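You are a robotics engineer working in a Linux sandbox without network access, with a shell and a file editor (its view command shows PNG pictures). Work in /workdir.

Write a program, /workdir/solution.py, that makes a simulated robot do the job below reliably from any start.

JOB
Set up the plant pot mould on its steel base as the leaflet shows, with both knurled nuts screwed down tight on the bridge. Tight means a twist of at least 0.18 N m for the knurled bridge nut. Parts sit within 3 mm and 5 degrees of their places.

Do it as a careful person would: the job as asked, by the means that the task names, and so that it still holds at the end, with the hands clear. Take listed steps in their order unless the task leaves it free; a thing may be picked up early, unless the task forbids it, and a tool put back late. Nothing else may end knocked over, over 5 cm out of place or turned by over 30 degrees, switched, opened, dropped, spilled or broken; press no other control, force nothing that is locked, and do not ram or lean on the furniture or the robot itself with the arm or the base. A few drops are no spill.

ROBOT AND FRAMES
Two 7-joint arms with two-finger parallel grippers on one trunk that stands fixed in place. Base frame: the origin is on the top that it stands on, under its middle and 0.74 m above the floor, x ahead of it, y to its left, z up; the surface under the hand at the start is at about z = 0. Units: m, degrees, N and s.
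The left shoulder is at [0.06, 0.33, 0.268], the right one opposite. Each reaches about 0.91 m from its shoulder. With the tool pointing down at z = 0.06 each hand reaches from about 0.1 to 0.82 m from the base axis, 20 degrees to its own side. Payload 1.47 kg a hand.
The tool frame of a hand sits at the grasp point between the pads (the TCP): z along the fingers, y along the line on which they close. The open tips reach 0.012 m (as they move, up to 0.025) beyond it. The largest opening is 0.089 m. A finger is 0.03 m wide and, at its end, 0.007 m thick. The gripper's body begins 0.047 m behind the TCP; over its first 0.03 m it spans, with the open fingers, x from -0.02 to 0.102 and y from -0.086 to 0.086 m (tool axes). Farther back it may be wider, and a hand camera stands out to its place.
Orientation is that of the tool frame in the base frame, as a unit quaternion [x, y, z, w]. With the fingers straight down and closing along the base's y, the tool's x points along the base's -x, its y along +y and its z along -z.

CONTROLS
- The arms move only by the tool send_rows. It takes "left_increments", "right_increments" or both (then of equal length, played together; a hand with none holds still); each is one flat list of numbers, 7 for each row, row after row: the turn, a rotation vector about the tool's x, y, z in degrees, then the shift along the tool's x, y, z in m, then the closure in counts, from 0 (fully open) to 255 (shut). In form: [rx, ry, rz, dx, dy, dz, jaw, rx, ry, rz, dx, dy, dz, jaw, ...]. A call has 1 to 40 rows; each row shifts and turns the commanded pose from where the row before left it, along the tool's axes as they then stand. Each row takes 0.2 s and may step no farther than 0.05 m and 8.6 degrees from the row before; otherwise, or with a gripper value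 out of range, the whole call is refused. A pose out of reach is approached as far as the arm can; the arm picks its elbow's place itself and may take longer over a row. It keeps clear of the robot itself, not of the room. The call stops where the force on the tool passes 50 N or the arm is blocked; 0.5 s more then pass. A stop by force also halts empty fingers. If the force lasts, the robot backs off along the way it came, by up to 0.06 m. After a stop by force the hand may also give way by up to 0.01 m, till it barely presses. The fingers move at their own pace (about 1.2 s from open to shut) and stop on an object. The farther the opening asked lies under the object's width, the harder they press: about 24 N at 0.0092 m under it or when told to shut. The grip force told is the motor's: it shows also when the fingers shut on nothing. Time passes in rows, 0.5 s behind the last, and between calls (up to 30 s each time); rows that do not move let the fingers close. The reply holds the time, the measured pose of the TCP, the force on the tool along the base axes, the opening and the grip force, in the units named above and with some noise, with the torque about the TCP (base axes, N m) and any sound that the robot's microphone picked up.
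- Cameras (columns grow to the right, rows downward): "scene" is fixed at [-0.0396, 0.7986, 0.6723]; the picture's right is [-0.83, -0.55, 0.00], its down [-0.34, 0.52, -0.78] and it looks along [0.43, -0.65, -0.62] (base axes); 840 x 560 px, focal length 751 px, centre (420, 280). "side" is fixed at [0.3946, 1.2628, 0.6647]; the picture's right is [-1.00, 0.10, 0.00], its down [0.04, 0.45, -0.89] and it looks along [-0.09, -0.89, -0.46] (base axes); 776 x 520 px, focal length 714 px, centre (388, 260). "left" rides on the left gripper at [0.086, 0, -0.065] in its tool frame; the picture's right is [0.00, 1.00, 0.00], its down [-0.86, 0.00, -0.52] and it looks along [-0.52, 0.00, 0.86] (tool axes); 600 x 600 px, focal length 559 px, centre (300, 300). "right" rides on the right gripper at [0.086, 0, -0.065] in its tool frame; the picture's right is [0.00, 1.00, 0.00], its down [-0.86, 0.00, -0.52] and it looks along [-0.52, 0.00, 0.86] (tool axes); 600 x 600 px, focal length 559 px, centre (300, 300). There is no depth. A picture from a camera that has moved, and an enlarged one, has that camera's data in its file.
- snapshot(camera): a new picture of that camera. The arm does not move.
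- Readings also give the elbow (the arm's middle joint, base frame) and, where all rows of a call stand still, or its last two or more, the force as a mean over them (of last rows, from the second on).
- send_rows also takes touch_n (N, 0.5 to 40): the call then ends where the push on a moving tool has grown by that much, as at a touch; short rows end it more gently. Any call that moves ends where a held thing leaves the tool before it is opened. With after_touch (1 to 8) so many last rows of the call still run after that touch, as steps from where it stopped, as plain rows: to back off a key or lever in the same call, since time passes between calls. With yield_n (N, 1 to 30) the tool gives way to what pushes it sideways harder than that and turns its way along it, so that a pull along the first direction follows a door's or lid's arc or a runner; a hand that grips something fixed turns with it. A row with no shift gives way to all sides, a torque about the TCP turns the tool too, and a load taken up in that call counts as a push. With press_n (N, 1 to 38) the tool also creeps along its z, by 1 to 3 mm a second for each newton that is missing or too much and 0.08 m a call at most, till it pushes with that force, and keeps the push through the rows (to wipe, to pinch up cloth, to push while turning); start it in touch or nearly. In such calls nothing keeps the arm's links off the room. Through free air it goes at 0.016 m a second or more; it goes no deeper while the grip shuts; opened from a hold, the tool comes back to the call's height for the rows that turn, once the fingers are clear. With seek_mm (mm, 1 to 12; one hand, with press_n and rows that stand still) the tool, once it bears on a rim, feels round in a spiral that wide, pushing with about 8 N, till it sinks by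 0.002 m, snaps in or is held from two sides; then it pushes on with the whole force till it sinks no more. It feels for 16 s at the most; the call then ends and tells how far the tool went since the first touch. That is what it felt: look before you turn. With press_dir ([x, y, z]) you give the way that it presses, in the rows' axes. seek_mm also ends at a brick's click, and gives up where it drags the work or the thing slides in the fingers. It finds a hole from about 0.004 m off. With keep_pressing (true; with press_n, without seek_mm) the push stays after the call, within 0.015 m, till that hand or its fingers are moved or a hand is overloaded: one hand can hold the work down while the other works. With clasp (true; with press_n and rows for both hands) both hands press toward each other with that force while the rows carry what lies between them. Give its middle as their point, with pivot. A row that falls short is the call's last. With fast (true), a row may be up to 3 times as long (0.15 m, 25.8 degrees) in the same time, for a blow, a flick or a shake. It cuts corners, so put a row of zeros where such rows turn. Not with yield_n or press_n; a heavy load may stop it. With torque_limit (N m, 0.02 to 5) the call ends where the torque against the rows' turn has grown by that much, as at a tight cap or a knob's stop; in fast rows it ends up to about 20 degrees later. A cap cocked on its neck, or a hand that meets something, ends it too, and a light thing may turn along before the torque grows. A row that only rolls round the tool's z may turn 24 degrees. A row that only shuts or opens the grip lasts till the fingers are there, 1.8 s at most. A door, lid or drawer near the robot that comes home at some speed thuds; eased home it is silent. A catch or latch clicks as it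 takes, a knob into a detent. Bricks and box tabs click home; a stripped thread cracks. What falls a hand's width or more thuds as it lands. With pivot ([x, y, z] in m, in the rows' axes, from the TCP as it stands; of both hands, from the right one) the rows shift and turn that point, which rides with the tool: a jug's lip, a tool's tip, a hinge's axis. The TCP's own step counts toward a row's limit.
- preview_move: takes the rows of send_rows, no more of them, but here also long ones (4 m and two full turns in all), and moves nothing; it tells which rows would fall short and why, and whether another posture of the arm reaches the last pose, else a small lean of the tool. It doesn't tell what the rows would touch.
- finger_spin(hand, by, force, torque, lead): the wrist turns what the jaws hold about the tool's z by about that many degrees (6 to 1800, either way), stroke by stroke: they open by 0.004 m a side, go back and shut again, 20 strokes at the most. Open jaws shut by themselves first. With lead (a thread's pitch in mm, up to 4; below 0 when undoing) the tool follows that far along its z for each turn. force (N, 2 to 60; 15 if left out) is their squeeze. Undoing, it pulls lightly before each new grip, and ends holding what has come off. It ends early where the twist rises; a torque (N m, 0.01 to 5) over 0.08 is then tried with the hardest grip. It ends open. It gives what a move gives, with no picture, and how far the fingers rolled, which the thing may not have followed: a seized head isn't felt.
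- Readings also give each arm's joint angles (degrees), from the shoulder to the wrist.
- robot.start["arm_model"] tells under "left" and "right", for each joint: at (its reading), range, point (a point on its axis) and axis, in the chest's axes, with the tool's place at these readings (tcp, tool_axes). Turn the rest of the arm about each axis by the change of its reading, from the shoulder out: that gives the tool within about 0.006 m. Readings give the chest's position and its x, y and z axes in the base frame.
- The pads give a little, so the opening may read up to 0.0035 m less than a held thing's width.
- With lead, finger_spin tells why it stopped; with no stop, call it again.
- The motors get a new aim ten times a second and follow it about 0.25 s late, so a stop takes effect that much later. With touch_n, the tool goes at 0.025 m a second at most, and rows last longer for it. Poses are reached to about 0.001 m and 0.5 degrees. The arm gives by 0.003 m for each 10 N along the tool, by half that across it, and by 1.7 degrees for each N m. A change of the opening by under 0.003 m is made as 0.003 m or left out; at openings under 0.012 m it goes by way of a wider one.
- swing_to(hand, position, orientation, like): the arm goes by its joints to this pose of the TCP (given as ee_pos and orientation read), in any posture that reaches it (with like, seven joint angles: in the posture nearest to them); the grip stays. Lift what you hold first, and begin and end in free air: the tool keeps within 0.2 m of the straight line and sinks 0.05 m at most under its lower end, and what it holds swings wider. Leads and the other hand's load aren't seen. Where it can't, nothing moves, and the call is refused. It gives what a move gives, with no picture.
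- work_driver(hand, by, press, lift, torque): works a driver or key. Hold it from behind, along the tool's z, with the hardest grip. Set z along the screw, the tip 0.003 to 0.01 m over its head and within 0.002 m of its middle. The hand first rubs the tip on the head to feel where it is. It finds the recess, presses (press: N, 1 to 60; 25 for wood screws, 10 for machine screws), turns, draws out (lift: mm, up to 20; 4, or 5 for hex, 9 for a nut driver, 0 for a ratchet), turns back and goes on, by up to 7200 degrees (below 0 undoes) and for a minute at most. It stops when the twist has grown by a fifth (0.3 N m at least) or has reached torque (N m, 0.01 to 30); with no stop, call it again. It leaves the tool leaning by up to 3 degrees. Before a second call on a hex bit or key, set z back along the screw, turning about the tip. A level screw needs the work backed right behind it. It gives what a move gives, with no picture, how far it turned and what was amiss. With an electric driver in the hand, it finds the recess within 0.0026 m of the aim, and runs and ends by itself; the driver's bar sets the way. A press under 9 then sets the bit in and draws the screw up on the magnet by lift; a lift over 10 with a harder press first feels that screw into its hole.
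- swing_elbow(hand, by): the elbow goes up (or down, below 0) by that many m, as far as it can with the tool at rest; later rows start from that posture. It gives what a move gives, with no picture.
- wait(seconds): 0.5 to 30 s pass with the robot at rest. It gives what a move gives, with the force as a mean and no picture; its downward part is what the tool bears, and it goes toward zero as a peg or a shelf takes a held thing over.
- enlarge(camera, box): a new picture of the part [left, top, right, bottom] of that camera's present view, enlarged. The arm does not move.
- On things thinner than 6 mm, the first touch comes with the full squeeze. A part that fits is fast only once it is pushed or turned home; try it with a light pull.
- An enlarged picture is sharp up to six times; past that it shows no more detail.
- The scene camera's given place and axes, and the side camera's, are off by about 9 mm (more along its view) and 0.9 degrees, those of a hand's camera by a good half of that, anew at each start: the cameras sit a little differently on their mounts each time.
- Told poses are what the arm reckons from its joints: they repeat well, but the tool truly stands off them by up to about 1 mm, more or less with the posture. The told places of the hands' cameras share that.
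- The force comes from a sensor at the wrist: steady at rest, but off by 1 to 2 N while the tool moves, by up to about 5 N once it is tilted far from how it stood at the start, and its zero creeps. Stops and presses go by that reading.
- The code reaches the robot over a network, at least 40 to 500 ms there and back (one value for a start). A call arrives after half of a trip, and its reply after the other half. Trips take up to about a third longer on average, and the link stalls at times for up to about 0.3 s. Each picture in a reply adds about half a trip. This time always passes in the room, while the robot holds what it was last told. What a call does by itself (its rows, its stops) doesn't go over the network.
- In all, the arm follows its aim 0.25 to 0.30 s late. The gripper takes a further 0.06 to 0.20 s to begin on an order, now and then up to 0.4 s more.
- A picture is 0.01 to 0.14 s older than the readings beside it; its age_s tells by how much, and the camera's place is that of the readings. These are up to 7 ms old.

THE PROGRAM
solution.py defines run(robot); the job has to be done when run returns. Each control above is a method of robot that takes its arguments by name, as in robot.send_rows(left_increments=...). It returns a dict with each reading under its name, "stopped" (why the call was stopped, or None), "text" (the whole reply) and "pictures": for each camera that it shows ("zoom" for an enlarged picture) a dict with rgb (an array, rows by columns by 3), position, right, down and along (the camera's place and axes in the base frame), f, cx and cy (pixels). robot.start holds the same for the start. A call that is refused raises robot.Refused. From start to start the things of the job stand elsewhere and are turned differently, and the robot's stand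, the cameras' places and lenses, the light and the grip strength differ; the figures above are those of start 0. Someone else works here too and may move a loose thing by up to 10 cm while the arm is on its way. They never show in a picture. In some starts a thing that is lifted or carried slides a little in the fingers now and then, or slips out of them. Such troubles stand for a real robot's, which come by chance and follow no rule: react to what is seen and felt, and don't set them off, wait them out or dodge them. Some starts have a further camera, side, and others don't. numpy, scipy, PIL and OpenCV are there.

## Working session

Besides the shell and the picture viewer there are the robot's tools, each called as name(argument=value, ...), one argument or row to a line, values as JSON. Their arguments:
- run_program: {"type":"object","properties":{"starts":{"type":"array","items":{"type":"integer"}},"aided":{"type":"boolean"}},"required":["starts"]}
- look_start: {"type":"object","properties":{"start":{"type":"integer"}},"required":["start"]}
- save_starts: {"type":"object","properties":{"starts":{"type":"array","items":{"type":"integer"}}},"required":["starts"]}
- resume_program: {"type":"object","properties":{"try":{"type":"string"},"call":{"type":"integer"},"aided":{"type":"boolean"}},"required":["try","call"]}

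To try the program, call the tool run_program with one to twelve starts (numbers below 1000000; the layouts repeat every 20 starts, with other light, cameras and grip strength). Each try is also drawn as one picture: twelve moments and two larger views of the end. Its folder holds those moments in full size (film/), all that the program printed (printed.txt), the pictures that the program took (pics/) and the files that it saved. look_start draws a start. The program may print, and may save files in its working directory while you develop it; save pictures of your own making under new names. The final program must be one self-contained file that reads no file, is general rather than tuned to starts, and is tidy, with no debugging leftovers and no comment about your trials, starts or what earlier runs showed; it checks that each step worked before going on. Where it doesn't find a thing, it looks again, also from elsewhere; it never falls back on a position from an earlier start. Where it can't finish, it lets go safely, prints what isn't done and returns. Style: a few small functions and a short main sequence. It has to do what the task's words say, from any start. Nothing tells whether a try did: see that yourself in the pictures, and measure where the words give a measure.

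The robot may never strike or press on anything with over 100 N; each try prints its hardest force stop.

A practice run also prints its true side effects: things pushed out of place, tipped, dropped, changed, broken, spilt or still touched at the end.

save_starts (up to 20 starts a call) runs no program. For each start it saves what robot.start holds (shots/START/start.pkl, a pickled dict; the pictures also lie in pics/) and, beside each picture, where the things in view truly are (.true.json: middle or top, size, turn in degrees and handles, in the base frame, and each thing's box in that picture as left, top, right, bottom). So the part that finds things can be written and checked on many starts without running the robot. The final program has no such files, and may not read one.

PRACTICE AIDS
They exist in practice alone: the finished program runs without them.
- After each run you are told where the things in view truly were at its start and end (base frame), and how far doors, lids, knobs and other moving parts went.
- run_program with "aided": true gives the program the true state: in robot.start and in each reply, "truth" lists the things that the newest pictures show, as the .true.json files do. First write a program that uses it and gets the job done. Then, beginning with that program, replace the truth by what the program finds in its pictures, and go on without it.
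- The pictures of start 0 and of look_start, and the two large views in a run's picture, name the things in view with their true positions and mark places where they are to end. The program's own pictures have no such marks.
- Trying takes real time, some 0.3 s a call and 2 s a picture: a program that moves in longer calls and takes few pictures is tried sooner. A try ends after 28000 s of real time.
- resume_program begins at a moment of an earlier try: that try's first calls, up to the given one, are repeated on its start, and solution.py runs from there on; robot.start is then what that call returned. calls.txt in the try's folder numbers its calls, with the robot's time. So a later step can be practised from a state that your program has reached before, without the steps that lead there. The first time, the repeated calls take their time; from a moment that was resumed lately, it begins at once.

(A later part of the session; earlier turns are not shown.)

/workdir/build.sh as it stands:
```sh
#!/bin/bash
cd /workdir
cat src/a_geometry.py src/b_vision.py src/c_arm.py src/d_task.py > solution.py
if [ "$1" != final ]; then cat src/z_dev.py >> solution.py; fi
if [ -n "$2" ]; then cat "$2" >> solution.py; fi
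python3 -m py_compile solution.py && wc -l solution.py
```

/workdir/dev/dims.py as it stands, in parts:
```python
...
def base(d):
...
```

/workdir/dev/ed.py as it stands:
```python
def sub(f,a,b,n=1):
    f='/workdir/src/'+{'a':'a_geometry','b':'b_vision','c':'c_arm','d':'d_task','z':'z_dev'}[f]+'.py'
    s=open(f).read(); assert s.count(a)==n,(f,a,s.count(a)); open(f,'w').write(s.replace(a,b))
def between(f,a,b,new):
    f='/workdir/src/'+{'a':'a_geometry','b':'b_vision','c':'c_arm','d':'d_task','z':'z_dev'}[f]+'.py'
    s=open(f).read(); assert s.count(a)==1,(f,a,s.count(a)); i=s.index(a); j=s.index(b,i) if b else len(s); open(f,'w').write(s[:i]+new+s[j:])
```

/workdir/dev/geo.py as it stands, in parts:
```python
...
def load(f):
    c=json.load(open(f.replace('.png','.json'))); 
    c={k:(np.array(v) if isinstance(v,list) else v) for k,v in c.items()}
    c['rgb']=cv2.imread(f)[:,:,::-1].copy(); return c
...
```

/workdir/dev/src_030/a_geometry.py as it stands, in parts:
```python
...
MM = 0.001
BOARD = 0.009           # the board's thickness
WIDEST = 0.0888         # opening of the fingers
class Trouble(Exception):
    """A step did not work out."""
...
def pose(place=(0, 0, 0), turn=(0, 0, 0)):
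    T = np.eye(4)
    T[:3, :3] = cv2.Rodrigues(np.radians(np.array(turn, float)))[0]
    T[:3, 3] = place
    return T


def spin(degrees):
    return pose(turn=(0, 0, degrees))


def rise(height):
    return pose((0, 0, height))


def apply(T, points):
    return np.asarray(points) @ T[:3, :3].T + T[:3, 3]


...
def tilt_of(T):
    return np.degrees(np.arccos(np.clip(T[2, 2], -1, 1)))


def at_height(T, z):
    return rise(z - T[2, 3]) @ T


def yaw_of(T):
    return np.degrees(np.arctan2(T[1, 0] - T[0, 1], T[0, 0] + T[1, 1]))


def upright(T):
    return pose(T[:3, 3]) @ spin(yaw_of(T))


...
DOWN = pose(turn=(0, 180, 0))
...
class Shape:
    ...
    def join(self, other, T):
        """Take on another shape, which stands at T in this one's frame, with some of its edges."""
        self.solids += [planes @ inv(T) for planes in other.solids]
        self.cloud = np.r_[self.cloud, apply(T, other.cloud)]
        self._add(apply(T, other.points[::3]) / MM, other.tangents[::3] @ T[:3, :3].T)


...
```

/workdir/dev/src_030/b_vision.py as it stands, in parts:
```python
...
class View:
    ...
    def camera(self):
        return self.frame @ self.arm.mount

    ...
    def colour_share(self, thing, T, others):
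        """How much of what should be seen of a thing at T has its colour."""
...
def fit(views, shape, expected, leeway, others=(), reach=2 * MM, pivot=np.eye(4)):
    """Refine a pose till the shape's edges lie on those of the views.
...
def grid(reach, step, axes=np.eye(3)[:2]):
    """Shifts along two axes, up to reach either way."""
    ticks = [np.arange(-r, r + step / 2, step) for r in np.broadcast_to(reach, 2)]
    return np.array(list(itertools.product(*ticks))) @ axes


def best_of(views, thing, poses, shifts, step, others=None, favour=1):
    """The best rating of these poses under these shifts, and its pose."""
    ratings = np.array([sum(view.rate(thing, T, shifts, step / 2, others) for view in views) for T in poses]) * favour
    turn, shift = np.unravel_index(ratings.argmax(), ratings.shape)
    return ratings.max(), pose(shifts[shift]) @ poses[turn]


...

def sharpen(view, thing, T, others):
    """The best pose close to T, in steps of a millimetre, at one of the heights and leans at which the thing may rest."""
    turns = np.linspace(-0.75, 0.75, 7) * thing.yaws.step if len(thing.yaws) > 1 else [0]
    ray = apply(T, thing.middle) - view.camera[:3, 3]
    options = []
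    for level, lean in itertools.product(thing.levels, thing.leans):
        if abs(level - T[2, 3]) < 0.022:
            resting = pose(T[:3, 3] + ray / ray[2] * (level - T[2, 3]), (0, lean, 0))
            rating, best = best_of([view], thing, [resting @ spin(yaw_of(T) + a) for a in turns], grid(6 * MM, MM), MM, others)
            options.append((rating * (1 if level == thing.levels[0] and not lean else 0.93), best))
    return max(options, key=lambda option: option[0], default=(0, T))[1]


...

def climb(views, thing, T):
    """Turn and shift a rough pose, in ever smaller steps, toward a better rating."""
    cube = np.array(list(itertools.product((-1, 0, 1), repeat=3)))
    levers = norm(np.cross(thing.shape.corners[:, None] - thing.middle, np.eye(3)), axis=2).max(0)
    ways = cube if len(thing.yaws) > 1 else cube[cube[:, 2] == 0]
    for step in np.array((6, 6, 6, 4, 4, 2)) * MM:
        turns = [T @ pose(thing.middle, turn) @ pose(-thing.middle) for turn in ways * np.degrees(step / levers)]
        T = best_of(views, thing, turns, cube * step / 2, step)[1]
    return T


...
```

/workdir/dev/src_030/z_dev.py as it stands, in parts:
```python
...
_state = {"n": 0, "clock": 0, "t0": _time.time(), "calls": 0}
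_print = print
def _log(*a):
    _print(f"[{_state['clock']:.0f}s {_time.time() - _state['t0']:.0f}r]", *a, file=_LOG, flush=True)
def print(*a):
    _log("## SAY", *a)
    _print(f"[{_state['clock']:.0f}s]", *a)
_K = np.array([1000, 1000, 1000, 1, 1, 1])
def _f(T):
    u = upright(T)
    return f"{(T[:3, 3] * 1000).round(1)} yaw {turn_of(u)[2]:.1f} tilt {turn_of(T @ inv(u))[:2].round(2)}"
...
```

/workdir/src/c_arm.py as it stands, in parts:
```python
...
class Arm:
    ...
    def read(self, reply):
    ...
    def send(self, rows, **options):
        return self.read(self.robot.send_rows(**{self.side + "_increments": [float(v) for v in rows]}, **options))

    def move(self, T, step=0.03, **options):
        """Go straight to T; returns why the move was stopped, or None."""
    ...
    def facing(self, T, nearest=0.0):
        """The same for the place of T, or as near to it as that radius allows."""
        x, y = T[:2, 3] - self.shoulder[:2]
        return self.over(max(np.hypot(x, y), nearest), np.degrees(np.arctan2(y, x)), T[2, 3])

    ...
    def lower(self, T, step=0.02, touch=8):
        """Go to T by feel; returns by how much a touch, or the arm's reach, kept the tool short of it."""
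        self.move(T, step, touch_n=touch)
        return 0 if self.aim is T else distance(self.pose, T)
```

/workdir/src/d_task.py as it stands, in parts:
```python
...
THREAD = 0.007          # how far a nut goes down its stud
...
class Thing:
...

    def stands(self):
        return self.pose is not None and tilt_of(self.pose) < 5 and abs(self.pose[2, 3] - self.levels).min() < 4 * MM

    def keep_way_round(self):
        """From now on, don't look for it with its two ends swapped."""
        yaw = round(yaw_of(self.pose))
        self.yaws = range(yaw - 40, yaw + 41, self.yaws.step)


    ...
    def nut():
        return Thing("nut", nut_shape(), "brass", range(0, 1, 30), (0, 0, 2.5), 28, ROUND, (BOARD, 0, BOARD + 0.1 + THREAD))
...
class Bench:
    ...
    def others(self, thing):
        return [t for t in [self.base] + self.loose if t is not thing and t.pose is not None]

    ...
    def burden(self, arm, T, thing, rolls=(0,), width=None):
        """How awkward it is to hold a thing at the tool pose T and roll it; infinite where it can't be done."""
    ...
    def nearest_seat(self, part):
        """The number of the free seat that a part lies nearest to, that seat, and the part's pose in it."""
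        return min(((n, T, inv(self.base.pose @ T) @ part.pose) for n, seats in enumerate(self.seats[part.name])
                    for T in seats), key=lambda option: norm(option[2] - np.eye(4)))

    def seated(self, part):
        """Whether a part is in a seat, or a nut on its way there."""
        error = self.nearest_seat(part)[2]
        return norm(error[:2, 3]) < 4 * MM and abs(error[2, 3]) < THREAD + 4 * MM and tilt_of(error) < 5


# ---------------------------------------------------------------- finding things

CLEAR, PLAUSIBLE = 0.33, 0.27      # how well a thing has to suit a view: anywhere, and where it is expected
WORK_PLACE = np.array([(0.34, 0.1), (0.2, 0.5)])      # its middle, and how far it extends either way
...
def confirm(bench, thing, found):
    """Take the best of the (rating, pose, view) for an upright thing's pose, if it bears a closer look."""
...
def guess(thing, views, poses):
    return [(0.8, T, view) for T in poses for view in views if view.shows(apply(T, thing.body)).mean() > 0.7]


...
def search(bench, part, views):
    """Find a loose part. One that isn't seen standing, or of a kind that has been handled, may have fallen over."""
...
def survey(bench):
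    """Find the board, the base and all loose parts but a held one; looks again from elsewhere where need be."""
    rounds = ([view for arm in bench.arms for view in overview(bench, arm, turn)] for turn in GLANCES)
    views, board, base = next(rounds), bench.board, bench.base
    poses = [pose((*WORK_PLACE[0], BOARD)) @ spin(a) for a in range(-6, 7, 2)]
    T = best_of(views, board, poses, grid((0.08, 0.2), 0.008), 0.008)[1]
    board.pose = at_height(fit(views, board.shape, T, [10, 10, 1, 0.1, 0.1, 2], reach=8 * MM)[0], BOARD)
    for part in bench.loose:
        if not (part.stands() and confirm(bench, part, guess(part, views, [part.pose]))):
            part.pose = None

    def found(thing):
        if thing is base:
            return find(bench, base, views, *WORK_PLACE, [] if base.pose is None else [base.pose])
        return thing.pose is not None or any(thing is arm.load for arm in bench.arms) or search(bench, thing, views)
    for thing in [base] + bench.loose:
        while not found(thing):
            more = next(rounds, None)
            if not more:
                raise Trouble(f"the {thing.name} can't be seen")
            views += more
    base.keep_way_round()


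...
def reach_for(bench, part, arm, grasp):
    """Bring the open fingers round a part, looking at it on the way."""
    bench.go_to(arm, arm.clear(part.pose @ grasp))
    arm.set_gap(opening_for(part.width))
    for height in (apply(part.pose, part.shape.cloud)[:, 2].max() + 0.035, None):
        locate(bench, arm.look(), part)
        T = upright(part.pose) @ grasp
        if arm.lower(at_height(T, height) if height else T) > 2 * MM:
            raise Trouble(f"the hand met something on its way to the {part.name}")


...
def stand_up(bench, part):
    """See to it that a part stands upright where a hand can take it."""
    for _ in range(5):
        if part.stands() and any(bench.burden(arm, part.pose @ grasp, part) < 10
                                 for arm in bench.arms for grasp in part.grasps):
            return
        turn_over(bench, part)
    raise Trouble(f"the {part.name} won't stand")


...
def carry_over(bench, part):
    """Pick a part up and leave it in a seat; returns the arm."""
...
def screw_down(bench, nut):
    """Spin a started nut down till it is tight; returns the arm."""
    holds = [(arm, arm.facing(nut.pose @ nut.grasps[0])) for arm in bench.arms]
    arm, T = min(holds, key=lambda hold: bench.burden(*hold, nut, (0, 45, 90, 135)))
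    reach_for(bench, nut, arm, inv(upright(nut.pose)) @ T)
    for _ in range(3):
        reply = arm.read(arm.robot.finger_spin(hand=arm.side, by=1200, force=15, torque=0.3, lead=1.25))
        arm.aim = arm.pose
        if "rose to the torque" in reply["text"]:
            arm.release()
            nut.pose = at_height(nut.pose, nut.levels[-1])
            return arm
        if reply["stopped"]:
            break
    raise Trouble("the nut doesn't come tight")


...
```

```bash
cd /workdir; grep -v "  fit v\|#  find" runs/032_start9/log.txt | awk -F'[[s]' '($2>=545 && $2<=757)' | cut -c1-270 | grep -v "view " | head -70; echo; grep -v "  fit v\|#  find" runs/032_start18/log.txt | awk -F'[[s]' '($2>=490 && $2<=507)' | cut -c1-200 | grep -v "view "
```

```text
[546s 777r]   right at [349.5  40.2  57.6] yaw -120.2 tilt [-0.1  -0.06] F [-0.2 -0.4  0. ] gap 42.8 J [55, 16, -3, 128, 1, 36, -9] 
[546s 778r]    settle v55 nut q 0.89 [350.2  40.9   9.2] yaw -0.0 tilt [-0.11  0.06] by [ 0.1  0.7  0.3 -0.1  0.1 -0. ]
[548s 781r]   right at [350.7  41.   36.1] yaw -119.6 tilt [0.18 0.37] F [-0.2 -0.5 -0.2] gap 42.8 J [54, 19, -2, 128, 2, 33, -10] 
[548s 781r] ## take nut right 0.028
[549s 784r]   right at [350.5  40.9  36.2] yaw -119.6 tilt [0.18 0.37] F [-0.4 -0.2 -0.1] gap 27.7 J [54, 19, -2, 128, 2, 33, -10] 
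[552s 789r]   right at [350.5  40.1 172.4] yaw -119.6 tilt [0.3  0.17] F [ 0.  -0.3 -0.7] gap 27.7 J [53, 4, -1, 122, 0, 54, -9] 
[554s 792r]   right at [227.9  75.9 172. ] yaw -110.6 tilt [ 0.17 -0.44] F [-0.2 -0.4 -0.8] gap 27.7 J [60, -2, 8, 129, 0, 53, -2] 
[557s 795r]   right at [108.3  75.3 170. ] yaw -101.8 tilt [ 0.28 -1.25] F [ 0.  -0.5 -0.9] gap 27.7 J [67, -8, 16, 136, 1, 52, 4] 
[558s 796r]   right at [108.6  75.6 169.7] yaw -101.8 tilt [ 0.19 -1.32] F [-0.3 -0.3 -0.6] gap 27.7 J [67, -8, 17, 136, 1, 52, 4] 
[558s 798r] #  hold v56 nut [ 0.1 -0.   0.1  0.1 -0.   0. ] in tool [-0.  -0.1  0.1 -0.  -0.1  0. ]
[558s 798r]    settle v56 base q 0.30 [183.2 100.7   9. ] yaw 18.0 tilt [ 0.09 -1.62] by [-0.3  0.2  0.2 -0.  -0.1  0. ]
[561s 801r]   right at [107.9  77.3 147.4] yaw -101.8 tilt [ 0.19 -1.32] F [-0.1 -0.5 -0.6] gap 27.7 J [67, -6, 17, 137, 0, 48, 5] 
[562s 803r]   right at [107.9  77.4 147.7] yaw -101.8 tilt [ 0.19 -1.32] F [-0.1 -0.5 -0.6] gap 27.7 J [67, -6, 17, 137, 0, 48, 5] 
[562s 805r] #  hold v57 nut [ 0.1  0.   0.1  0.1 -0.  -0. ] in tool [-0.  -0.1  0.1 -0.  -0.1 -0. ]
[562s 806r]    settle v57 base q 0.47 [183.  101.    8.9] yaw 18.0 tilt [ 0.13 -1.68] by [-0.1  0.3 -0.1  0.  -0.1  0. ]
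[565s 808r]   right at [107.7  77.9 145.9] yaw -102.2 tilt [ 0.44 -2.  ] F [-0.2 -0.2 -0.9] gap 27.7 J [67, -5, 17, 137, 0, 47, 7] 
[567s 811r]   right at [108.3  78.1 139.6] yaw -102.3 tilt [ 0.44 -2.  ] F [ 0.1 -0.2  0.6] gap 27.4 J [66, -5, 18, 138, -1, 46, 7] ["stopped in row 6 (right hand): the force on the tool changed by as much as was asked; the commanded pose now lies on the row's line, as 
[570s 821r]   right at [108.6  77.6 139.1] yaw 167.7 tilt [ 0.21 -2.33] F [-0.4 -2.8  5.1] gap 27.4 J [61, -5, 23, 138, 0, 46, 97] 
[572s 824r]   right at [108.6  77.6 139.1] yaw 167.7 tilt [ 0.21 -2.33] F [ 0.4 -0.4 -0.1] gap 27.4 J [61, -5, 23, 138, 0, 46, 97] ["stopped in row 5 (right hand): the force on the tool changed by as much as was asked; the commanded pose now lies on the row's line, as f
[572s 824r] #  seat error nut [ 0.1  1.   5.5  0.5 -0.1 -0.3]
[572s 824r] ## in nut True (0, 0) [ 0.1  1.   5.5  0.5 -0.1 -0.3]
[573s 826r]   right at [108.6  77.6 139.1] yaw 167.7 tilt [ 0.21 -2.33] F [-0.1 -0.2  0. ] gap 41.8 J [61, -5, 23, 138, 0, 46, 97] 
[575s 829r]   right at [105.7  77.7 179.5] yaw 167.7 tilt [ 0.32 -2.34] F [-0.4 -0.6 -0.4] gap 41.8 J [61, -9, 23, 134, 2, 53, 95] 
[577s 831r]   right at [106.7  76.9 270.5] yaw 167.7 tilt [ 0.32 -2.34] F [-0.2 -0.4 -0.4] gap 41.8 J [60, -14, 22, 124, 4, 69, 93] 
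[580s 835r]   right at [107.6  77.4 269.9] yaw -96.6 tilt [ 0.12 -2.2 ] F [ 0.4 -0.1 -0.2] gap 41.8 J [79, -13, 5, 124, -1, 69, 1] 
[581s 837r]   right at [107.   77.2 270. ] yaw -96.7 tilt [ 0.27 -2.37] F [-0.3 -0.5 -0.2] gap 41.8 J [79, -13, 5, 124, -1, 69, 1] 
[582s 838r]   right at [107.   77.2 270. ] yaw -96.7 tilt [ 0.27 -2.37] F [-0.3 -0.4 -0.2] gap 41.8 J [79, -13, 5, 124, -1, 69, 1] 
[582s 839r]    settle v58 nut q 0.74 [108.9  79.5 115.9] yaw -72.3 tilt [-0.03 -0.04] by [-1.8 -0.1  3.7 -2.1  0.4  0. ]
[588s 844r]   right at [108.2  79.8 161.4] yaw -96.8 tilt [-0.22  0.42] F [-0.2 -0.2 -0.3] gap 41.8 J [78, -6, 5, 135, 1, 51, -1] 
[590s 845r]   right at [108.1  79.8 161.7] yaw -96.6 tilt [-0.22  0.42] F [-0.2 -0.3 -0.3] gap 41.8 J [78, -6, 5, 135, 1, 51, -1] 
[590s 846r]    settle v59 nut q 0.61 [109.   81.5 115.5] yaw -72.3 tilt [ 0.3  -0.07] by [-1.8  0.7 -0.4  0.1  0.3 -0. ]
[592s 849r]   right at [107.8  81.1 141.7] yaw -96.6 tilt [ 0.15 -0.17] F [-0.2 -0.3 -0.1] gap 41.8 J [78, -4, 6, 136, 0, 47, 0] 
[657s 969r]   right at [108.4  77.4 137.7] yaw 112.8 tilt [ 0.19 -1.37] F [-0.5 -0.1 -0.2] gap 42.5 J [42, -6, 42, 138, 3, 46, 148] ['fingers rolled: 1050.0', 'strokes: 7']
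[731s 1101r]   right at [108.2  79.4 135.7] yaw 83.4 tilt [-0.4  -1.28] F [-0.1 -0.4 -0.4] gap 41.8 J [2, -20, 80, 136, 24, 50, 162] ['fingers rolled: 775.0', 'strokes: 7']
[752s 1137r]   right at [108.3  79.3 135.4] yaw -103.1 tilt [-0.45 -1.09] F [ 0.  -0.4 -0.3] gap 42.1 J [28, -6, 55, 137, 5, 47, 3] ['fingers rolled: 1.0', 'strokes: 2', 'stopped: the twist at the wrist rose to the torque asked for']
[754s 1139r]   right at [107.6  79.  176.1] yaw -103.2 tilt [-0.38 -1.18] F [-0.1 -0.2 -0.1] gap 42.1 J [30, -12, 52, 134, 10, 54, -1] 
[755s 1141r]   right at [107.6  79.  175.7] yaw -103.1 tilt [-0.45 -1.09] F [-0.1 -0.4 -0.3] gap 42.1 J [30, -12, 52, 134, 10, 54, -1] 
[755s 1142r]    settle v60 base q 0.36 [182.7 101.    9. ] yaw 18.0 tilt [ 0.19 -1.79] by [-0.3  0.1  0.1  0.  -0.1 -0. ]
[755s 1142r]    settle v60 nut q 0.80 [108.9  80.3 108.6] yaw -72.3 tilt [ 0.16 -0.13] by [ 1.  -0.4 -0.4  0.  -0.1  0. ]
[755s 1142r] #  seat error nut [-2.5  1.5  2.  -1.6  0.5 -0.3]
[755s 1142r] ## SAY Looking again: the nut doesn't sit right.

[491s 714r]   right at [175.   91.6 153.3] yaw -110.9 tilt [ 0.12 -3.4 ] F [ 0.1 -0.7 -0.3] gap 15.5 J [29, -2, 47, 132, -2, 49, 8] 
[492s 715r]   right at [174.9  91.6 153.1] yaw -110.9 tilt [ 0.12 -3.4 ] F [ 0.2 -0.7 -0.2] gap 15.5 J [29, -2, 47, 132, -2, 48, 8] 
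[492s 717r] #  hold v51 core [-0.1  0.1  0.2  0.4 -0.3 -0. ] in tool [ 0.7 -0.2  0.2 -0.2 -0.5 -0. ]
[492s 717r]    settle v51 base q 0.57 [182.8  92.2   8.9] yaw 99.4 tilt [-0.25 -3.14] by [ 0.2 -0.1  0.1 -0.   0.   0.1]
[496s 722r]   right at [176.5  92.3 117.7] yaw -110.5 tilt [ 0.15 -2.83] F [ 0.3 -0.8 -0.2] gap 15.5 J [29, 4, 46, 134, -8, 43, 12] 
[497s 724r]   right at [176.5  92.2 117.8] yaw -110.5 tilt [ 0.15 -2.83] F [ 0.2 -0.7 -0.2] gap 15.5 J [29, 4, 46, 134, -8, 43, 12] 
[497s 725r] #  hold v52 core [-0.2  0.1  0.2  0.5 -0.2 -0. ] in tool [ 0.7 -0.2  0.2 -0.3 -0.4 -0. ]
[497s 726r]    settle v52 base q 0.59 [182.9  92.3   9. ] yaw 99.5 tilt [-0.25 -3.19] by [ 0.1 -0.1  0.2 -0.   0.   0.1]
[499s 728r]   right at [177.3  91.  115.5] yaw -110.5 tilt [ 0.15 -2.83] F [ 0.3 -0.7 -0.3] gap 15.5 J [29, 4, 46, 134, -8, 43, 12] 
[502s 734r]   right at [177.7  92.  102.5] yaw -110.5 tilt [ 0.22 -3.33] F [ 0.  -0.4  0.8] gap 15.5 J [30, 6, 46, 134, -12, 40, 15] ["stopped in row 9 (right hand): the force on the tool changed by a
[502s 734r] #  seat error core [ 0.3 -0.3 -1.1 -0.2 -0.2  0.1]
[502s 734r] ## in core True (0, 0) [ 0.3 -0.3 -1.1 -0.2 -0.2  0.1]
[503s 736r]   right at [177.7  92.  102.4] yaw -110.5 tilt [ 0.16 -3.24] F [ 0.3 -0.8  0.3] gap 29.5 J [30, 6, 46, 134, -12, 40, 15] 
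[505s 737r]   right at [175.8  91.8 142.8] yaw -110.5 tilt [ 0.22 -3.33] F [ 0.4 -0.6  0.1] gap 29.5 J [29, 0, 47, 132, -4, 47, 9] 
[506s 738r]   right at [175.7  91.8 142.6] yaw -110.5 tilt [ 0.16 -3.24] F [ 0.3 -0.5  0.2] gap 29.5 J [29, 0, 47, 132, -4, 47, 9] 
[506s 740r]    settle v53 base q 0.58 [182.7  92.4   9. ] yaw 99.5 tilt [-0.22 -3.21] by [ 0.1  0.2 -0.1 -0.  -0.   0. ]
[506s 740r]    settle v53 core q 0.36 [178.8  91.7  31. ] yaw 39.5 tilt [ 0.07 -0.31] by [-3.   1.6  1.3  2.3  2.2 -0. ]
[506s 740r] #  seat error core [-2.5  1.   0.2  2.1  2.1  0.1]
[506s 740r] ## SAY Looking again: the core doesn't sit right.
```

```bash
cd /workdir; for r in 016_start18 016_start9 016_start4 023_start14 023_start15 030_start9 030_start14; do echo "== $r"; grep -B400 -m3 "#  find base" runs/$r/log.txt >/dev/null; awk '/fit v/ && $0 ~ /\[3[34][0-9]\.[0-9]* +[0-9.]+ +[6-9]\./ && /moved/ {last=$0} /#  find base/ {print substr(last,1,90); print substr($0,1,90)}' runs/$r/log.txt | head -4; done; grep -v "  fit v\|settle\|#  find" runs/016_start18/log.txt | awk -F'[[s]' '($2>=150 && $2<=175)' | cut -c1-200 | grep -v "view " | head -12; python3 - <<'E'
import json,glob
for f in glob.glob('/workdir/shots/0/pics/*scene*.true.json'):
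    for t in json.load(open(f))['things']:
        if 'base' in t['name'] or 'board' in t['name']: print(t)
E
```

```text
== 016_start18
[108s 124r]       fit v18 [337.8 116.6   8.8] yaw -0.1 tilt [-0.03 -0.01] share 0.54 moved
[108s 157r] #  find base [177.8 243.2   8.9] yaw 91.3 tilt [-0.05  0.16]
[108s 180r]       fit v16 [332.5  27.    9. ] yaw -0.0 tilt [0.   0.03] share 0.76 moved [
[197s 329r] #  find base [234.7 147.8   8.9] yaw 91.0 tilt [ 0.14 -0.87]
== 016_start9
[116s 133r]       fit v19 [338.1 116.1   8.1] yaw 0.0 tilt [-0.01 -0.02] share 0.76 moved 
[116s 168r] #  find base [179.1 163.7   8.5] yaw 4.0 tilt [-0.05 -0.72]
[116s 186r]       fit v18 [348.3  39.6   9. ] yaw 0.0 tilt [0.01 0.  ] share 0.45 moved [ 
[205s 321r] #  find base [223.2 121.4   8.8] yaw 22.0 tilt [-0.04 -0.31]
== 016_start4
[103s 116r]       fit v18 [338.1 116.6   7.8] yaw 0.0 tilt [ 0.03 -0.05] share 0.69 moved 
[103s 138r] #  find base [187.4 138.8   8.8] yaw 99.5 tilt [0.01 0.22]
[103s 116r]       fit v18 [338.1 116.6   7.8] yaw 0.0 tilt [ 0.03 -0.05] share 0.69 moved 
[187s 307r] #  find base [219.2 122.2   9.2] yaw 93.2 tilt [0.01 0.43]
== 023_start14
[100s 85r]       fit v18 [338.5 117.9   8.5] yaw -0.1 tilt [ 0.03 -0.02] share 0.47 moved 
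[100s 118r] #  find base [199.1 167.3   8.6] yaw 161.0 tilt [ 0.07 -0.69]
[182s 230r]       fit v24 [338.6 117.8   8.5] yaw -0.1 tilt [ 0.02 -0.02] share 0.53 moved
[182s 240r] #  find base [215.1 133.9   8.6] yaw 165.4 tilt [-0.09 -0.49]
== 023_start15
[124s 96r]       fit v18 [339.1  66.1   8.1] yaw 0.2 tilt [-0.03 -0.02] share 0.49 moved [
[124s 147r] #  find base [201.4  68.1   8.8] yaw 83.3 tilt [-0.12  0.17]
[212s 249r]       fit v24 [339.2  66.4   8.1] yaw 0.1 tilt [-0.02 -0.02] share 0.47 moved 
[212s 265r] #  find base [201.7  68.1   8.9] yaw 83.4 tilt [-0.21  0.24]
== 030_start9
[170s 206r]       fit v21 [338.2 116.1   7.7] yaw 0.1 tilt [ 0.06 -0.02] share 0.72 moved 
[170s 248r] #  find base [180.2 165.2   8.7] yaw 3.6 tilt [ 0.07 -1.48]
[259s 342r]       fit v27 [338.2 116.1   7.8] yaw 0.1 tilt [ 0.02 -0.02] share 0.63 moved 
[259s 363r] #  find base [195.2 116.6   8.8] yaw 18.0 tilt [-0.01 -0.68]
== 030_start14
[130s 172r]       fit v18 [338.5 117.7   8.2] yaw -0.1 tilt [ 0.02 -0.03] share 0.48 moved
[130s 202r] #  find base [198.4 168.6   9. ] yaw 160.7 tilt [ 0.19 -0.68]
[215s 319r]       fit v24 [338.5 117.6   8.2] yaw -0.1 tilt [ 0.04 -0.03] share 0.52 moved
[215s 330r] #  find base [204.6 137.2   8.9] yaw 165.9 tilt [ 0.14 -0.54]
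[155s 236r]   right at [180.1 242.6 150.9] yaw 46.2 tilt [-0.04  0.11] F [ 0.  -0.4  0.3] gap 24.0 J [76, 26, 3, 95, -1, 59, -147] 
[156s 237r]   right at [180.2 242.5 150.8] yaw 46.2 tilt [-0.04  0.11] F [ 0.  -0.5  0.1] gap 24.0 J [76, 26, 3, 95, -1, 59, -147] 
[162s 247r]   right at [180.7 242.2  44.8] yaw 46.2 tilt [-0.26  0.02] F [ 0.1 -0.6  0.1] gap 24.0 J [75, 35, 4, 100, -3, 46, -146] 
[164s 250r]   right at [180.5 242.5  45.2] yaw 46.2 tilt [-0.11 -0.04] F [-0.6  0.2  0.3] gap 10.0 J [75, 35, 4, 100, -3, 46, -146] 
[169s 268r]   right at [236.2 147.9  47.6] yaw 47.5 tilt [1.36 0.6 ] F [-14.2  17.   -1.1] gap 10.0 J [66, 22, 4, 120, -1, 36, -158] 
[171s 273r]   right at [236.1 147.9  47.6] yaw 47.5 tilt [1.36 0.6 ] F [ 0.2 -0.5  0.2] gap 23.5 J [66, 22, 4, 120, -1, 36, -158] 
[173s 277r]   right at [248.  137.7  85.5] yaw 46.5 tilt [-0.05  0.11] F [-0.1 -0.4  0. ] gap 23.5 J [64, 18, 4, 120, -2, 43, -157] 
{'name': 'steel mould base', 'centre': [0.275, 0.098, 0.063], 'size': [0.2, 0.104, 0.108], 'yaw': 58.0, 'tilt': 0, 'foot_top_z': [0.009, 0.117], 'box': [446, 259, 606, 387]}
{'name': 'pot mould work board', 'centre': [0.339, 0.116, 0.01], 'size': [0.8, 0.34, 0.019], 'yaw': -90.0, 'tilt': 0, 'foot_top_z': [0.0, 0.019], 'box': [159, 172, 667, 560]}
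```

```bash
cd /workdir; grep -A3 -B2 "settle v53 base" runs/032_start18/log.txt | cut -c1-170;  grep -A3 -B2 "settle v60 base" runs/032_start9/log.txt | cut -c1-170; python3 - <<'E'
import glob,re,collections
Q=collections.defaultdict(list)
for f in sorted(glob.glob('/workdir/runs/0[23]*/log.txt')):
    L=open(f).read().splitlines()
    for i,l in enumerate(L):
        if 'seat error' in l and 'settle' in L[i-1] and 'settle' in L[i-4] and 'base' in L[i-4] and '032_start9' not in f:
            n=l.split()[5]; Q[n].append(re.search(r'q (\S+)',L[i-1]).group(1)[1:])
for n in Q: print(n,' '.join(Q[n]))
E
grep -v "  fit v\|#  find" runs/032_start9/log.txt | awk -F'[[s]' '($2>=775 && $2<=832)' | grep "settle.*nut\|##\|seat" | cut -c1-150 | head -20
```

```text
[506s 739r]       fit v53 [182.7  92.4   9. ] yaw 99.5 tilt [-0.22 -3.21] share 0.58 moved [ 0.12  0.18 -0.01 -0.03 -0.03  0.02]
[506s 740r]       fit v53 [182.8  92.3   8.3] yaw 99.4 tilt [-0.55 -3.19] share 0.47 moved [-0.94  0.32 -0.71 -0.1   0.57 -0.02]
[506s 740r]    settle v53 base q 0.58 [182.7  92.4   9. ] yaw 99.5 tilt [-0.22 -3.21] by [ 0.1  0.2 -0.1 -0.  -0.   0. ]
[506s 740r]       fit v53 [181.8  92.1  31.1] yaw 39.5 tilt [-0.11 -3.44] share 0.31 moved [-0.44  0.04  0.16  0.14 -0.08 -0.  ]
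[506s 740r]       fit v53 [178.8  91.7  31. ] yaw 39.5 tilt [ 0.07 -0.31] share 0.38 moved [ 0.23 -0.56  0.03 -0.14 -0.28  0.  ]
[506s 740r]    settle v53 core q 0.36 [178.8  91.7  31. ] yaw 39.5 tilt [ 0.07 -0.31] by [-3.   1.6  1.3  2.3  2.2 -0. ]
[755s 1142r]       fit v60 [182.7 101.    9. ] yaw 18.0 tilt [ 0.19 -1.79] share 0.36 moved [-0.31  0.1  -0.    0.02 -0.12 -0.01]
[755s 1142r]       fit v60 [182.5 101.6   8.8] yaw 18.8 tilt [-0.19 -1.85] share 0.30 moved [ 0.27 -0.54 -0.18 -0.29 -0.27 -0.23]
[755s 1142r]    settle v60 base q 0.36 [182.7 101.    9. ] yaw 18.0 tilt [ 0.19 -1.79] by [-0.3  0.1  0.1  0.  -0.1 -0. ]
[755s 1142r]       fit v60 [109.1  80.9 109.2] yaw -72.3 tilt [ 0.37 -0.08] share 0.63 moved [ 0.54 -0.09  0.17  0.04  0.07  0.  ]
[755s 1142r]       fit v60 [108.9  80.3 108.6] yaw -72.3 tilt [ 0.16 -0.13] share 0.80 moved [ 0.09 -0.11 -0.36  0.17  0.11 -0.  ]
[755s 1142r]    settle v60 nut q 0.80 [108.9  80.3 108.6] yaw -72.3 tilt [ 0.16 -0.13] by [ 1.  -0.4 -0.4  0.  -0.1  0. ]
half .87 .82 .81 .89 .90 .70 .89 .76 .84 .81 .72 .52 .81 .82 .80 .81 .88 .77 .54 .80 .83 .54
collar .70 .73 .76 .72 .70 .73 .76 .73 .74 .73 .74
core .84 .85 .59 .90 .85 .68 .69 .33 .64 .36 .78
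bridge .66 .84 .88 .81 .71 .76 .73 .82 .72
nut .69 .58 .78 .66 .61 .66 .61 .66 .64 .73 .77 .77 .67
[782s 1175r]    settle v64 nut q 0.48 [113.1  75.9 109. ] yaw -72.3 tilt [ 0.   -0.12] by [ 5.5  2.6  0.3 -0.1 -0.1  0. ]
[782s 1175r]    settle v63 nut q 0.46 [ 466.1 -184.7    9.1] yaw 0.0 tilt [0.   0.01] by [-0.2 -0.   0.1  0.  -0.   0. ]
[782s 1196r] #  seat error nut [ 2.9  3.1  0.2  0.3  0.2 -0.1]
[814s 1235r]    settle v65 nut q 0.64 [110.   78.4 109. ] yaw -72.3 tilt [ 0.01 -0.08] by [-3.3 -2.2 -0.  -0.   0.  -0. ]
[821s 1243r]    settle v66 nut q 0.65 [111.3  78.8 108.5] yaw -72.3 tilt [ 0.1  -0.31] by [-0.   1.4 -0.5  0.3  0.  -0. ]
[824s 1246r] ## take nut right 0.028
[831s 1261r] ## SAY Looking again: the nut isn't in the fingers.
```

```bash
cd /workdir/dev; python3 - <<'E'
from ed import *
between('b','def sharpen(','def climb(','''def ground_under(T, others):
    """The frame in which a thing at T stands upright: over the base, which may lean, it is the base's."""
    bases = [other.pose for other in others if other.name == "base"]
    return next((B @ rise(-BOARD) for B in bases if (abs((inv(B) @ T)[:2, 3]) < (0.1, 0.052)).all()), np.eye(4))


def sharpen(view, thing, T, others):
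    """The best pose close to T, in steps of a millimetre, at one of the heights and leans at which the thing may rest."""
    turns = np.linspace(-0.75, 0.75, 7) * thing.yaws.step if len(thing.yaws) > 1 else [0]
    ground, options = ground_under(T, others), []
    local = inv(ground) @ T
    ray = apply(local, thing.middle) - apply(inv(ground), view.camera[:3, 3])
    for level, lean in itertools.product(thing.levels, thing.leans):
        if abs(level - local[2, 3]) < 0.022:
            resting = ground @ pose(local[:3, 3] + ray / ray[2] * (level - local[2, 3]), (0, lean, 0))
            poses = [resting @ spin(yaw_of(local) + turn) for turn in turns]
            rating, best = best_of([view], thing, poses, grid(6 * MM, MM), MM, others)
            options.append((rating * (1 if level == thing.levels[0] and not lean else 0.93), best))
    return max(options, key=lambda option: option[0], default=(0, T))[1]


def at_rest(thing, T, others):
    """The nearest pose to T in which a thing can stand."""
    ground = ground_under(T, others)
    local = inv(ground) @ T
    level = min(thing.levels, key=lambda level: abs(level - local[2, 3]))
    return ground @ at_height(local if any(thing.leans) else upright(local), level)


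def settle(view, thing, T, others):
    """How well the thing suits the view near T, and its pose there."""
    still = fit([view], thing.shape, at_rest(thing, T, others), [0.5, 0.5, 0.5, 0.3, 0.3, 0.3], others)
    moved = fit([view], thing.shape, sharpen(view, thing, T, others), [3, 3, 0.7, 0.7, 0.7, 3], others)
    T, share = still if still[1] > moved[1] - 0.05 else moved
    return share * view.colour_share(thing, T, others), T


''')
between('d','    def stands(self)','    def keep_way_round','')
sub('d','''    def seated(self, part):
        """Whether a part is in a seat, or a nut on its way there."""
        error = self.nearest_seat(part)[2]
        return norm(error[:2, 3]) < 4 * MM and abs(error[2, 3]) < THREAD + 4 * MM and tilt_of(error) < 5
''','''    def seated(self, part):
        """Whether a part is in a seat, or a nut on its way there."""
        error = self.nearest_seat(part)[2]
        return norm(error[:2, 3]) < 8 * MM and abs(error[2, 3]) < THREAD + 4 * MM and tilt_of(error) < 5

    def stands(self, part):
        error = inv(at_rest(part, part.pose, self.others(part))) @ part.pose
        return abs(error[2, 3]) < 4 * MM and tilt_of(error) < 5
''')
sub('d','''        if not (part.stands() and confirm(bench, part, guess(part, views, [part.pose]))):
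''','''        if part.pose is not None and not (bench.stands(part) and confirm(bench, part, guess(part, views, [part.pose]))):
''')
sub('d','''        if part.stands() and any(bench.burden(arm, part.pose @ grasp, part) < 10
                                 for arm''','''        if bench.stands(part) and any(bench.burden(arm, part.pose @ grasp, part) < 10
                                      for arm''')
sub('d','T = upright(part.pose) @ grasp\n        if arm.lower(at_height(T, height) if height else T) > 2 * MM:','T = at_rest(part, part.pose, bench.others(part)) @ grasp\n        if arm.lower(T @ rise(T[2, 3] - height) if height else T) > 2 * MM:')
sub('d','nut.pose = at_height(nut.pose, nut.levels[-1])','nut.pose = nut.pose @ rise(-THREAD)')
sub('z','''def print(*a):
    _log("## SAY", *a)
    _print(f"[{_state['clock']:.0f}s]", *a)
''','''class _Enough(Exception): pass
_said = []
def print(*a):
    _log("## SAY", *a)
    _print(f"[{_state['clock']:.0f}s]", *a)
    if str(a[0]).startswith("Looking"):
        _said.append(a[0])
        if "in the fingers" not in a[0] and _said.count(a[0]) >= 4 or len(_said) > 11: raise _Enough
_run = run
def run(robot):
    try: _run(robot)
    except _Enough: _print("dev: gave up")
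''')
E
grep -n "upright(" ../src/*.py | cut -c1-160
```

```text
../src/a_geometry.py:62:def upright(T):
../src/b_vision.py:225:    return ground @ at_height(local if any(thing.leans) else upright(local), level)
../src/d_task.py:497:    reach_for(bench, nut, arm, inv(upright(nut.pose)) @ T)
../src/z_dev.py:25:    u = upright(T)
```

```bash
cd /workdir/dev; python3 - <<'E'
from ed import *
sub('d','''    holds = [(arm, arm.facing(nut.pose @ nut.grasps[0])) for arm in bench.arms]
''','''    holds = [(arm, arm.facing(upright(nut.pose) @ nut.grasps[0])) for arm in bench.arms]
''')
E
cat > drop.py <<'E'


# dev: drop parts on purpose during their first lifts
_rng = np.random.default_rng(int(_time.time() * 1e6) % 2 ** 31)
_DROPS = {"half": 1, "collar": 1, "core": 3, "bridge": 2, "nut": 2}
_ins = insert
def insert(bench, arm, nudge):
    part = arm.load
    part.drops = getattr(part, "drops", 0) + 1
    if part.drops <= _DROPS[part.name] and arm.pose[2, 3] < 0.12:
        lean = _rng.choice([0, 10, 30])
        a, b = _rng.uniform(0, 6.28, 2)
        arm.move(rise(_rng.uniform(0.07, 0.13)) @ arm.aim @ pose(turn=(lean * np.cos(a) * 0.5, lean * np.sin(a), 0)))
        _log("## DROP", part.name, _f(arm.pose @ DOWN))
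        arm.load, part.pose, arm.closure = None, None, round(255 * (1 - min(1, (arm.gap + 0.02) / WIDEST)))
        arm.send([3 * np.cos(b), 3 * np.sin(b), 0, 0.012 * np.cos(a), 0.012 * np.sin(a), 0, arm.closure] * 3)
        arm.aim = arm.pose
        raise Trouble(f"dev: the {part.name} isn't in the fingers")
    return _ins(bench, arm, nudge)
_mount = mount
def mount(bench, part):
    if part.name != "nut": return _mount(bench, part)
    if not bench.seated(part): carry_over(bench, part)
    number, seat, error = bench.nearest_seat(part)
    bench.base.shape.join(part.shape, seat @ rise(0.005)); bench.loose.remove(part); del bench.seats[part.name][number]
_LIMIT = 24
E
python3 - <<'E'
from ed import *
sub('z','len(_said) > 11','len(_said) > _LIMIT'); sub('z','_said = []\n','_said, _LIMIT = [], 11\n')
E
cd ..; ./build.sh
```

```text
1368 solution.py
```

run_program(
  starts=[9,14],
)

```text
start 9: the program ran to its end; ended at 1766 s after 599 calls; force stops 0; side effects: none; picture: runs/033_start9/film.png
truly, at the start (base frame, m): steel mould base middle [0.18, 0.165, 0.061], turned 4.0 degrees; silicone mould half middle [0.279, 0.306, 0.037], turned -70.0 degrees; silicone mould half middle [0.279, -0.074, 0.037], turned 75.0 degrees; clamping collar middle [0.428, 0.405, 0.017], turned -173.0 degrees; pot core middle [0.375, -0.246, 0.05], turned -125.0 degrees; core bridge middle [0.429, 0.116, 0.025], turned -90.0 degrees; knurled bridge nut middle [0.35, 0.04, 0.016], turned 69.0 degrees; knurled bridge nut middle [0.466, -0.185, 0.016], turned -135.0 degrees; pot mould work board middle [0.339, 0.116, 0.01], turned -90.0 degrees; pot mould leaflet middle [0.634, 0.126, 0.133], turned -89.0 degrees
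truly, at the end (base frame, m): steel mould base middle [0.179, 0.103, 0.061], turned 16.0 degrees; silicone mould half middle [0.185, 0.086, 0.045], turned -164.0 degrees; silicone mould half middle [0.175, 0.12, 0.045], turned 16.0 degrees; clamping collar middle [0.18, 0.103, 0.059], turned -164.0 degrees; pot core middle [0.179, 0.103, 0.07], turned -48.0 degrees; core bridge middle [0.178, 0.103, 0.102], turned -164.0 degrees; knurled bridge nut middle [0.106, 0.083, 0.113], turned 91.0 degrees; knurled bridge nut middle [0.25, 0.123, 0.117], turned -22.0 degrees
[74s] Looking again: the half isn't where it was.
[431s] Looking again: the collar isn't in the fingers.
[932s] Looking again: the nut isn't in the fingers.
[1044s] Looking again: the nut isn't in the fingers.
[1478s] Looking again: the nut won't stand.
[1766s] The mould is set up.

start 14: the program ran to its end; ended at 1022 s after 368 calls; force stops 0; side effects: none; picture: runs/033_start14/film.png
truly, at the start (base frame, m): steel mould base middle [0.199, 0.165, 0.061], turned -19.0 degrees; silicone mould half middle [0.279, 0.306, 0.037], turned -70.0 degrees; silicone mould half middle [0.279, -0.074, 0.037], turned 75.0 degrees; clamping collar middle [0.453, 0.364, 0.017], turned -88.0 degrees; pot core middle [0.368, -0.24, 0.05], turned -103.0 degrees; core bridge middle [0.429, 0.116, 0.025], turned -90.0 degrees; knurled bridge nut middle [0.486, 0.057, 0.016], turned 172.0 degrees; knurled bridge nut middle [0.49, -0.125, 0.016], turned 127.0 degrees; pot mould leaflet middle [0.63, 0.106, 0.133], turned -91.0 degrees; pot mould work board middle [0.339, 0.116, 0.01], turned -90.0 degrees
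truly, at the end (base frame, m): steel mould base middle [0.197, 0.108, 0.061], turned -14.0 degrees; silicone mould half middle [0.193, 0.091, 0.046], turned 166.0 degrees; silicone mould half middle [0.202, 0.126, 0.046], turned -13.0 degrees; clamping collar middle [0.197, 0.108, 0.06], turned 166.0 degrees; pot core middle [0.196, 0.109, 0.07], turned -54.0 degrees; core bridge middle [0.196, 0.109, 0.102], turned -14.0 degrees; knurled bridge nut middle [0.269, 0.09, 0.117], turned -57.0 degrees; knurled bridge nut middle [0.123, 0.126, 0.113], turned 50.0 degrees
[754s] Looking again: the nut isn't in the fingers.
[1022s] The mould is set up.
```

```bash
cd /workdir; ls; ls runs | tail -8; wc -l src/*; cat build.sh
```

```text
__pycache__
build.sh
dev
pics
runs
shots
solution.py
src
start0
030_start18
030_start38
030_start9
031_start38
032_start18
032_start9
033_start14
033_start9
  273 src/a_geometry.py
  271 src/b_vision.py
  160 src/c_arm.py
  562 src/d_task.py
  102 src/z_dev.py
 1368 total
#!/bin/bash
cd /workdir
cat src/a_geometry.py src/b_vision.py src/c_arm.py src/d_task.py > solution.py
if [ "$1" != final ]; then cat src/z_dev.py >> solution.py; fi
if [ -n "$2" ]; then cat "$2" >> solution.py; fi
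python3 -m py_compile solution.py && wc -l solution.py
```

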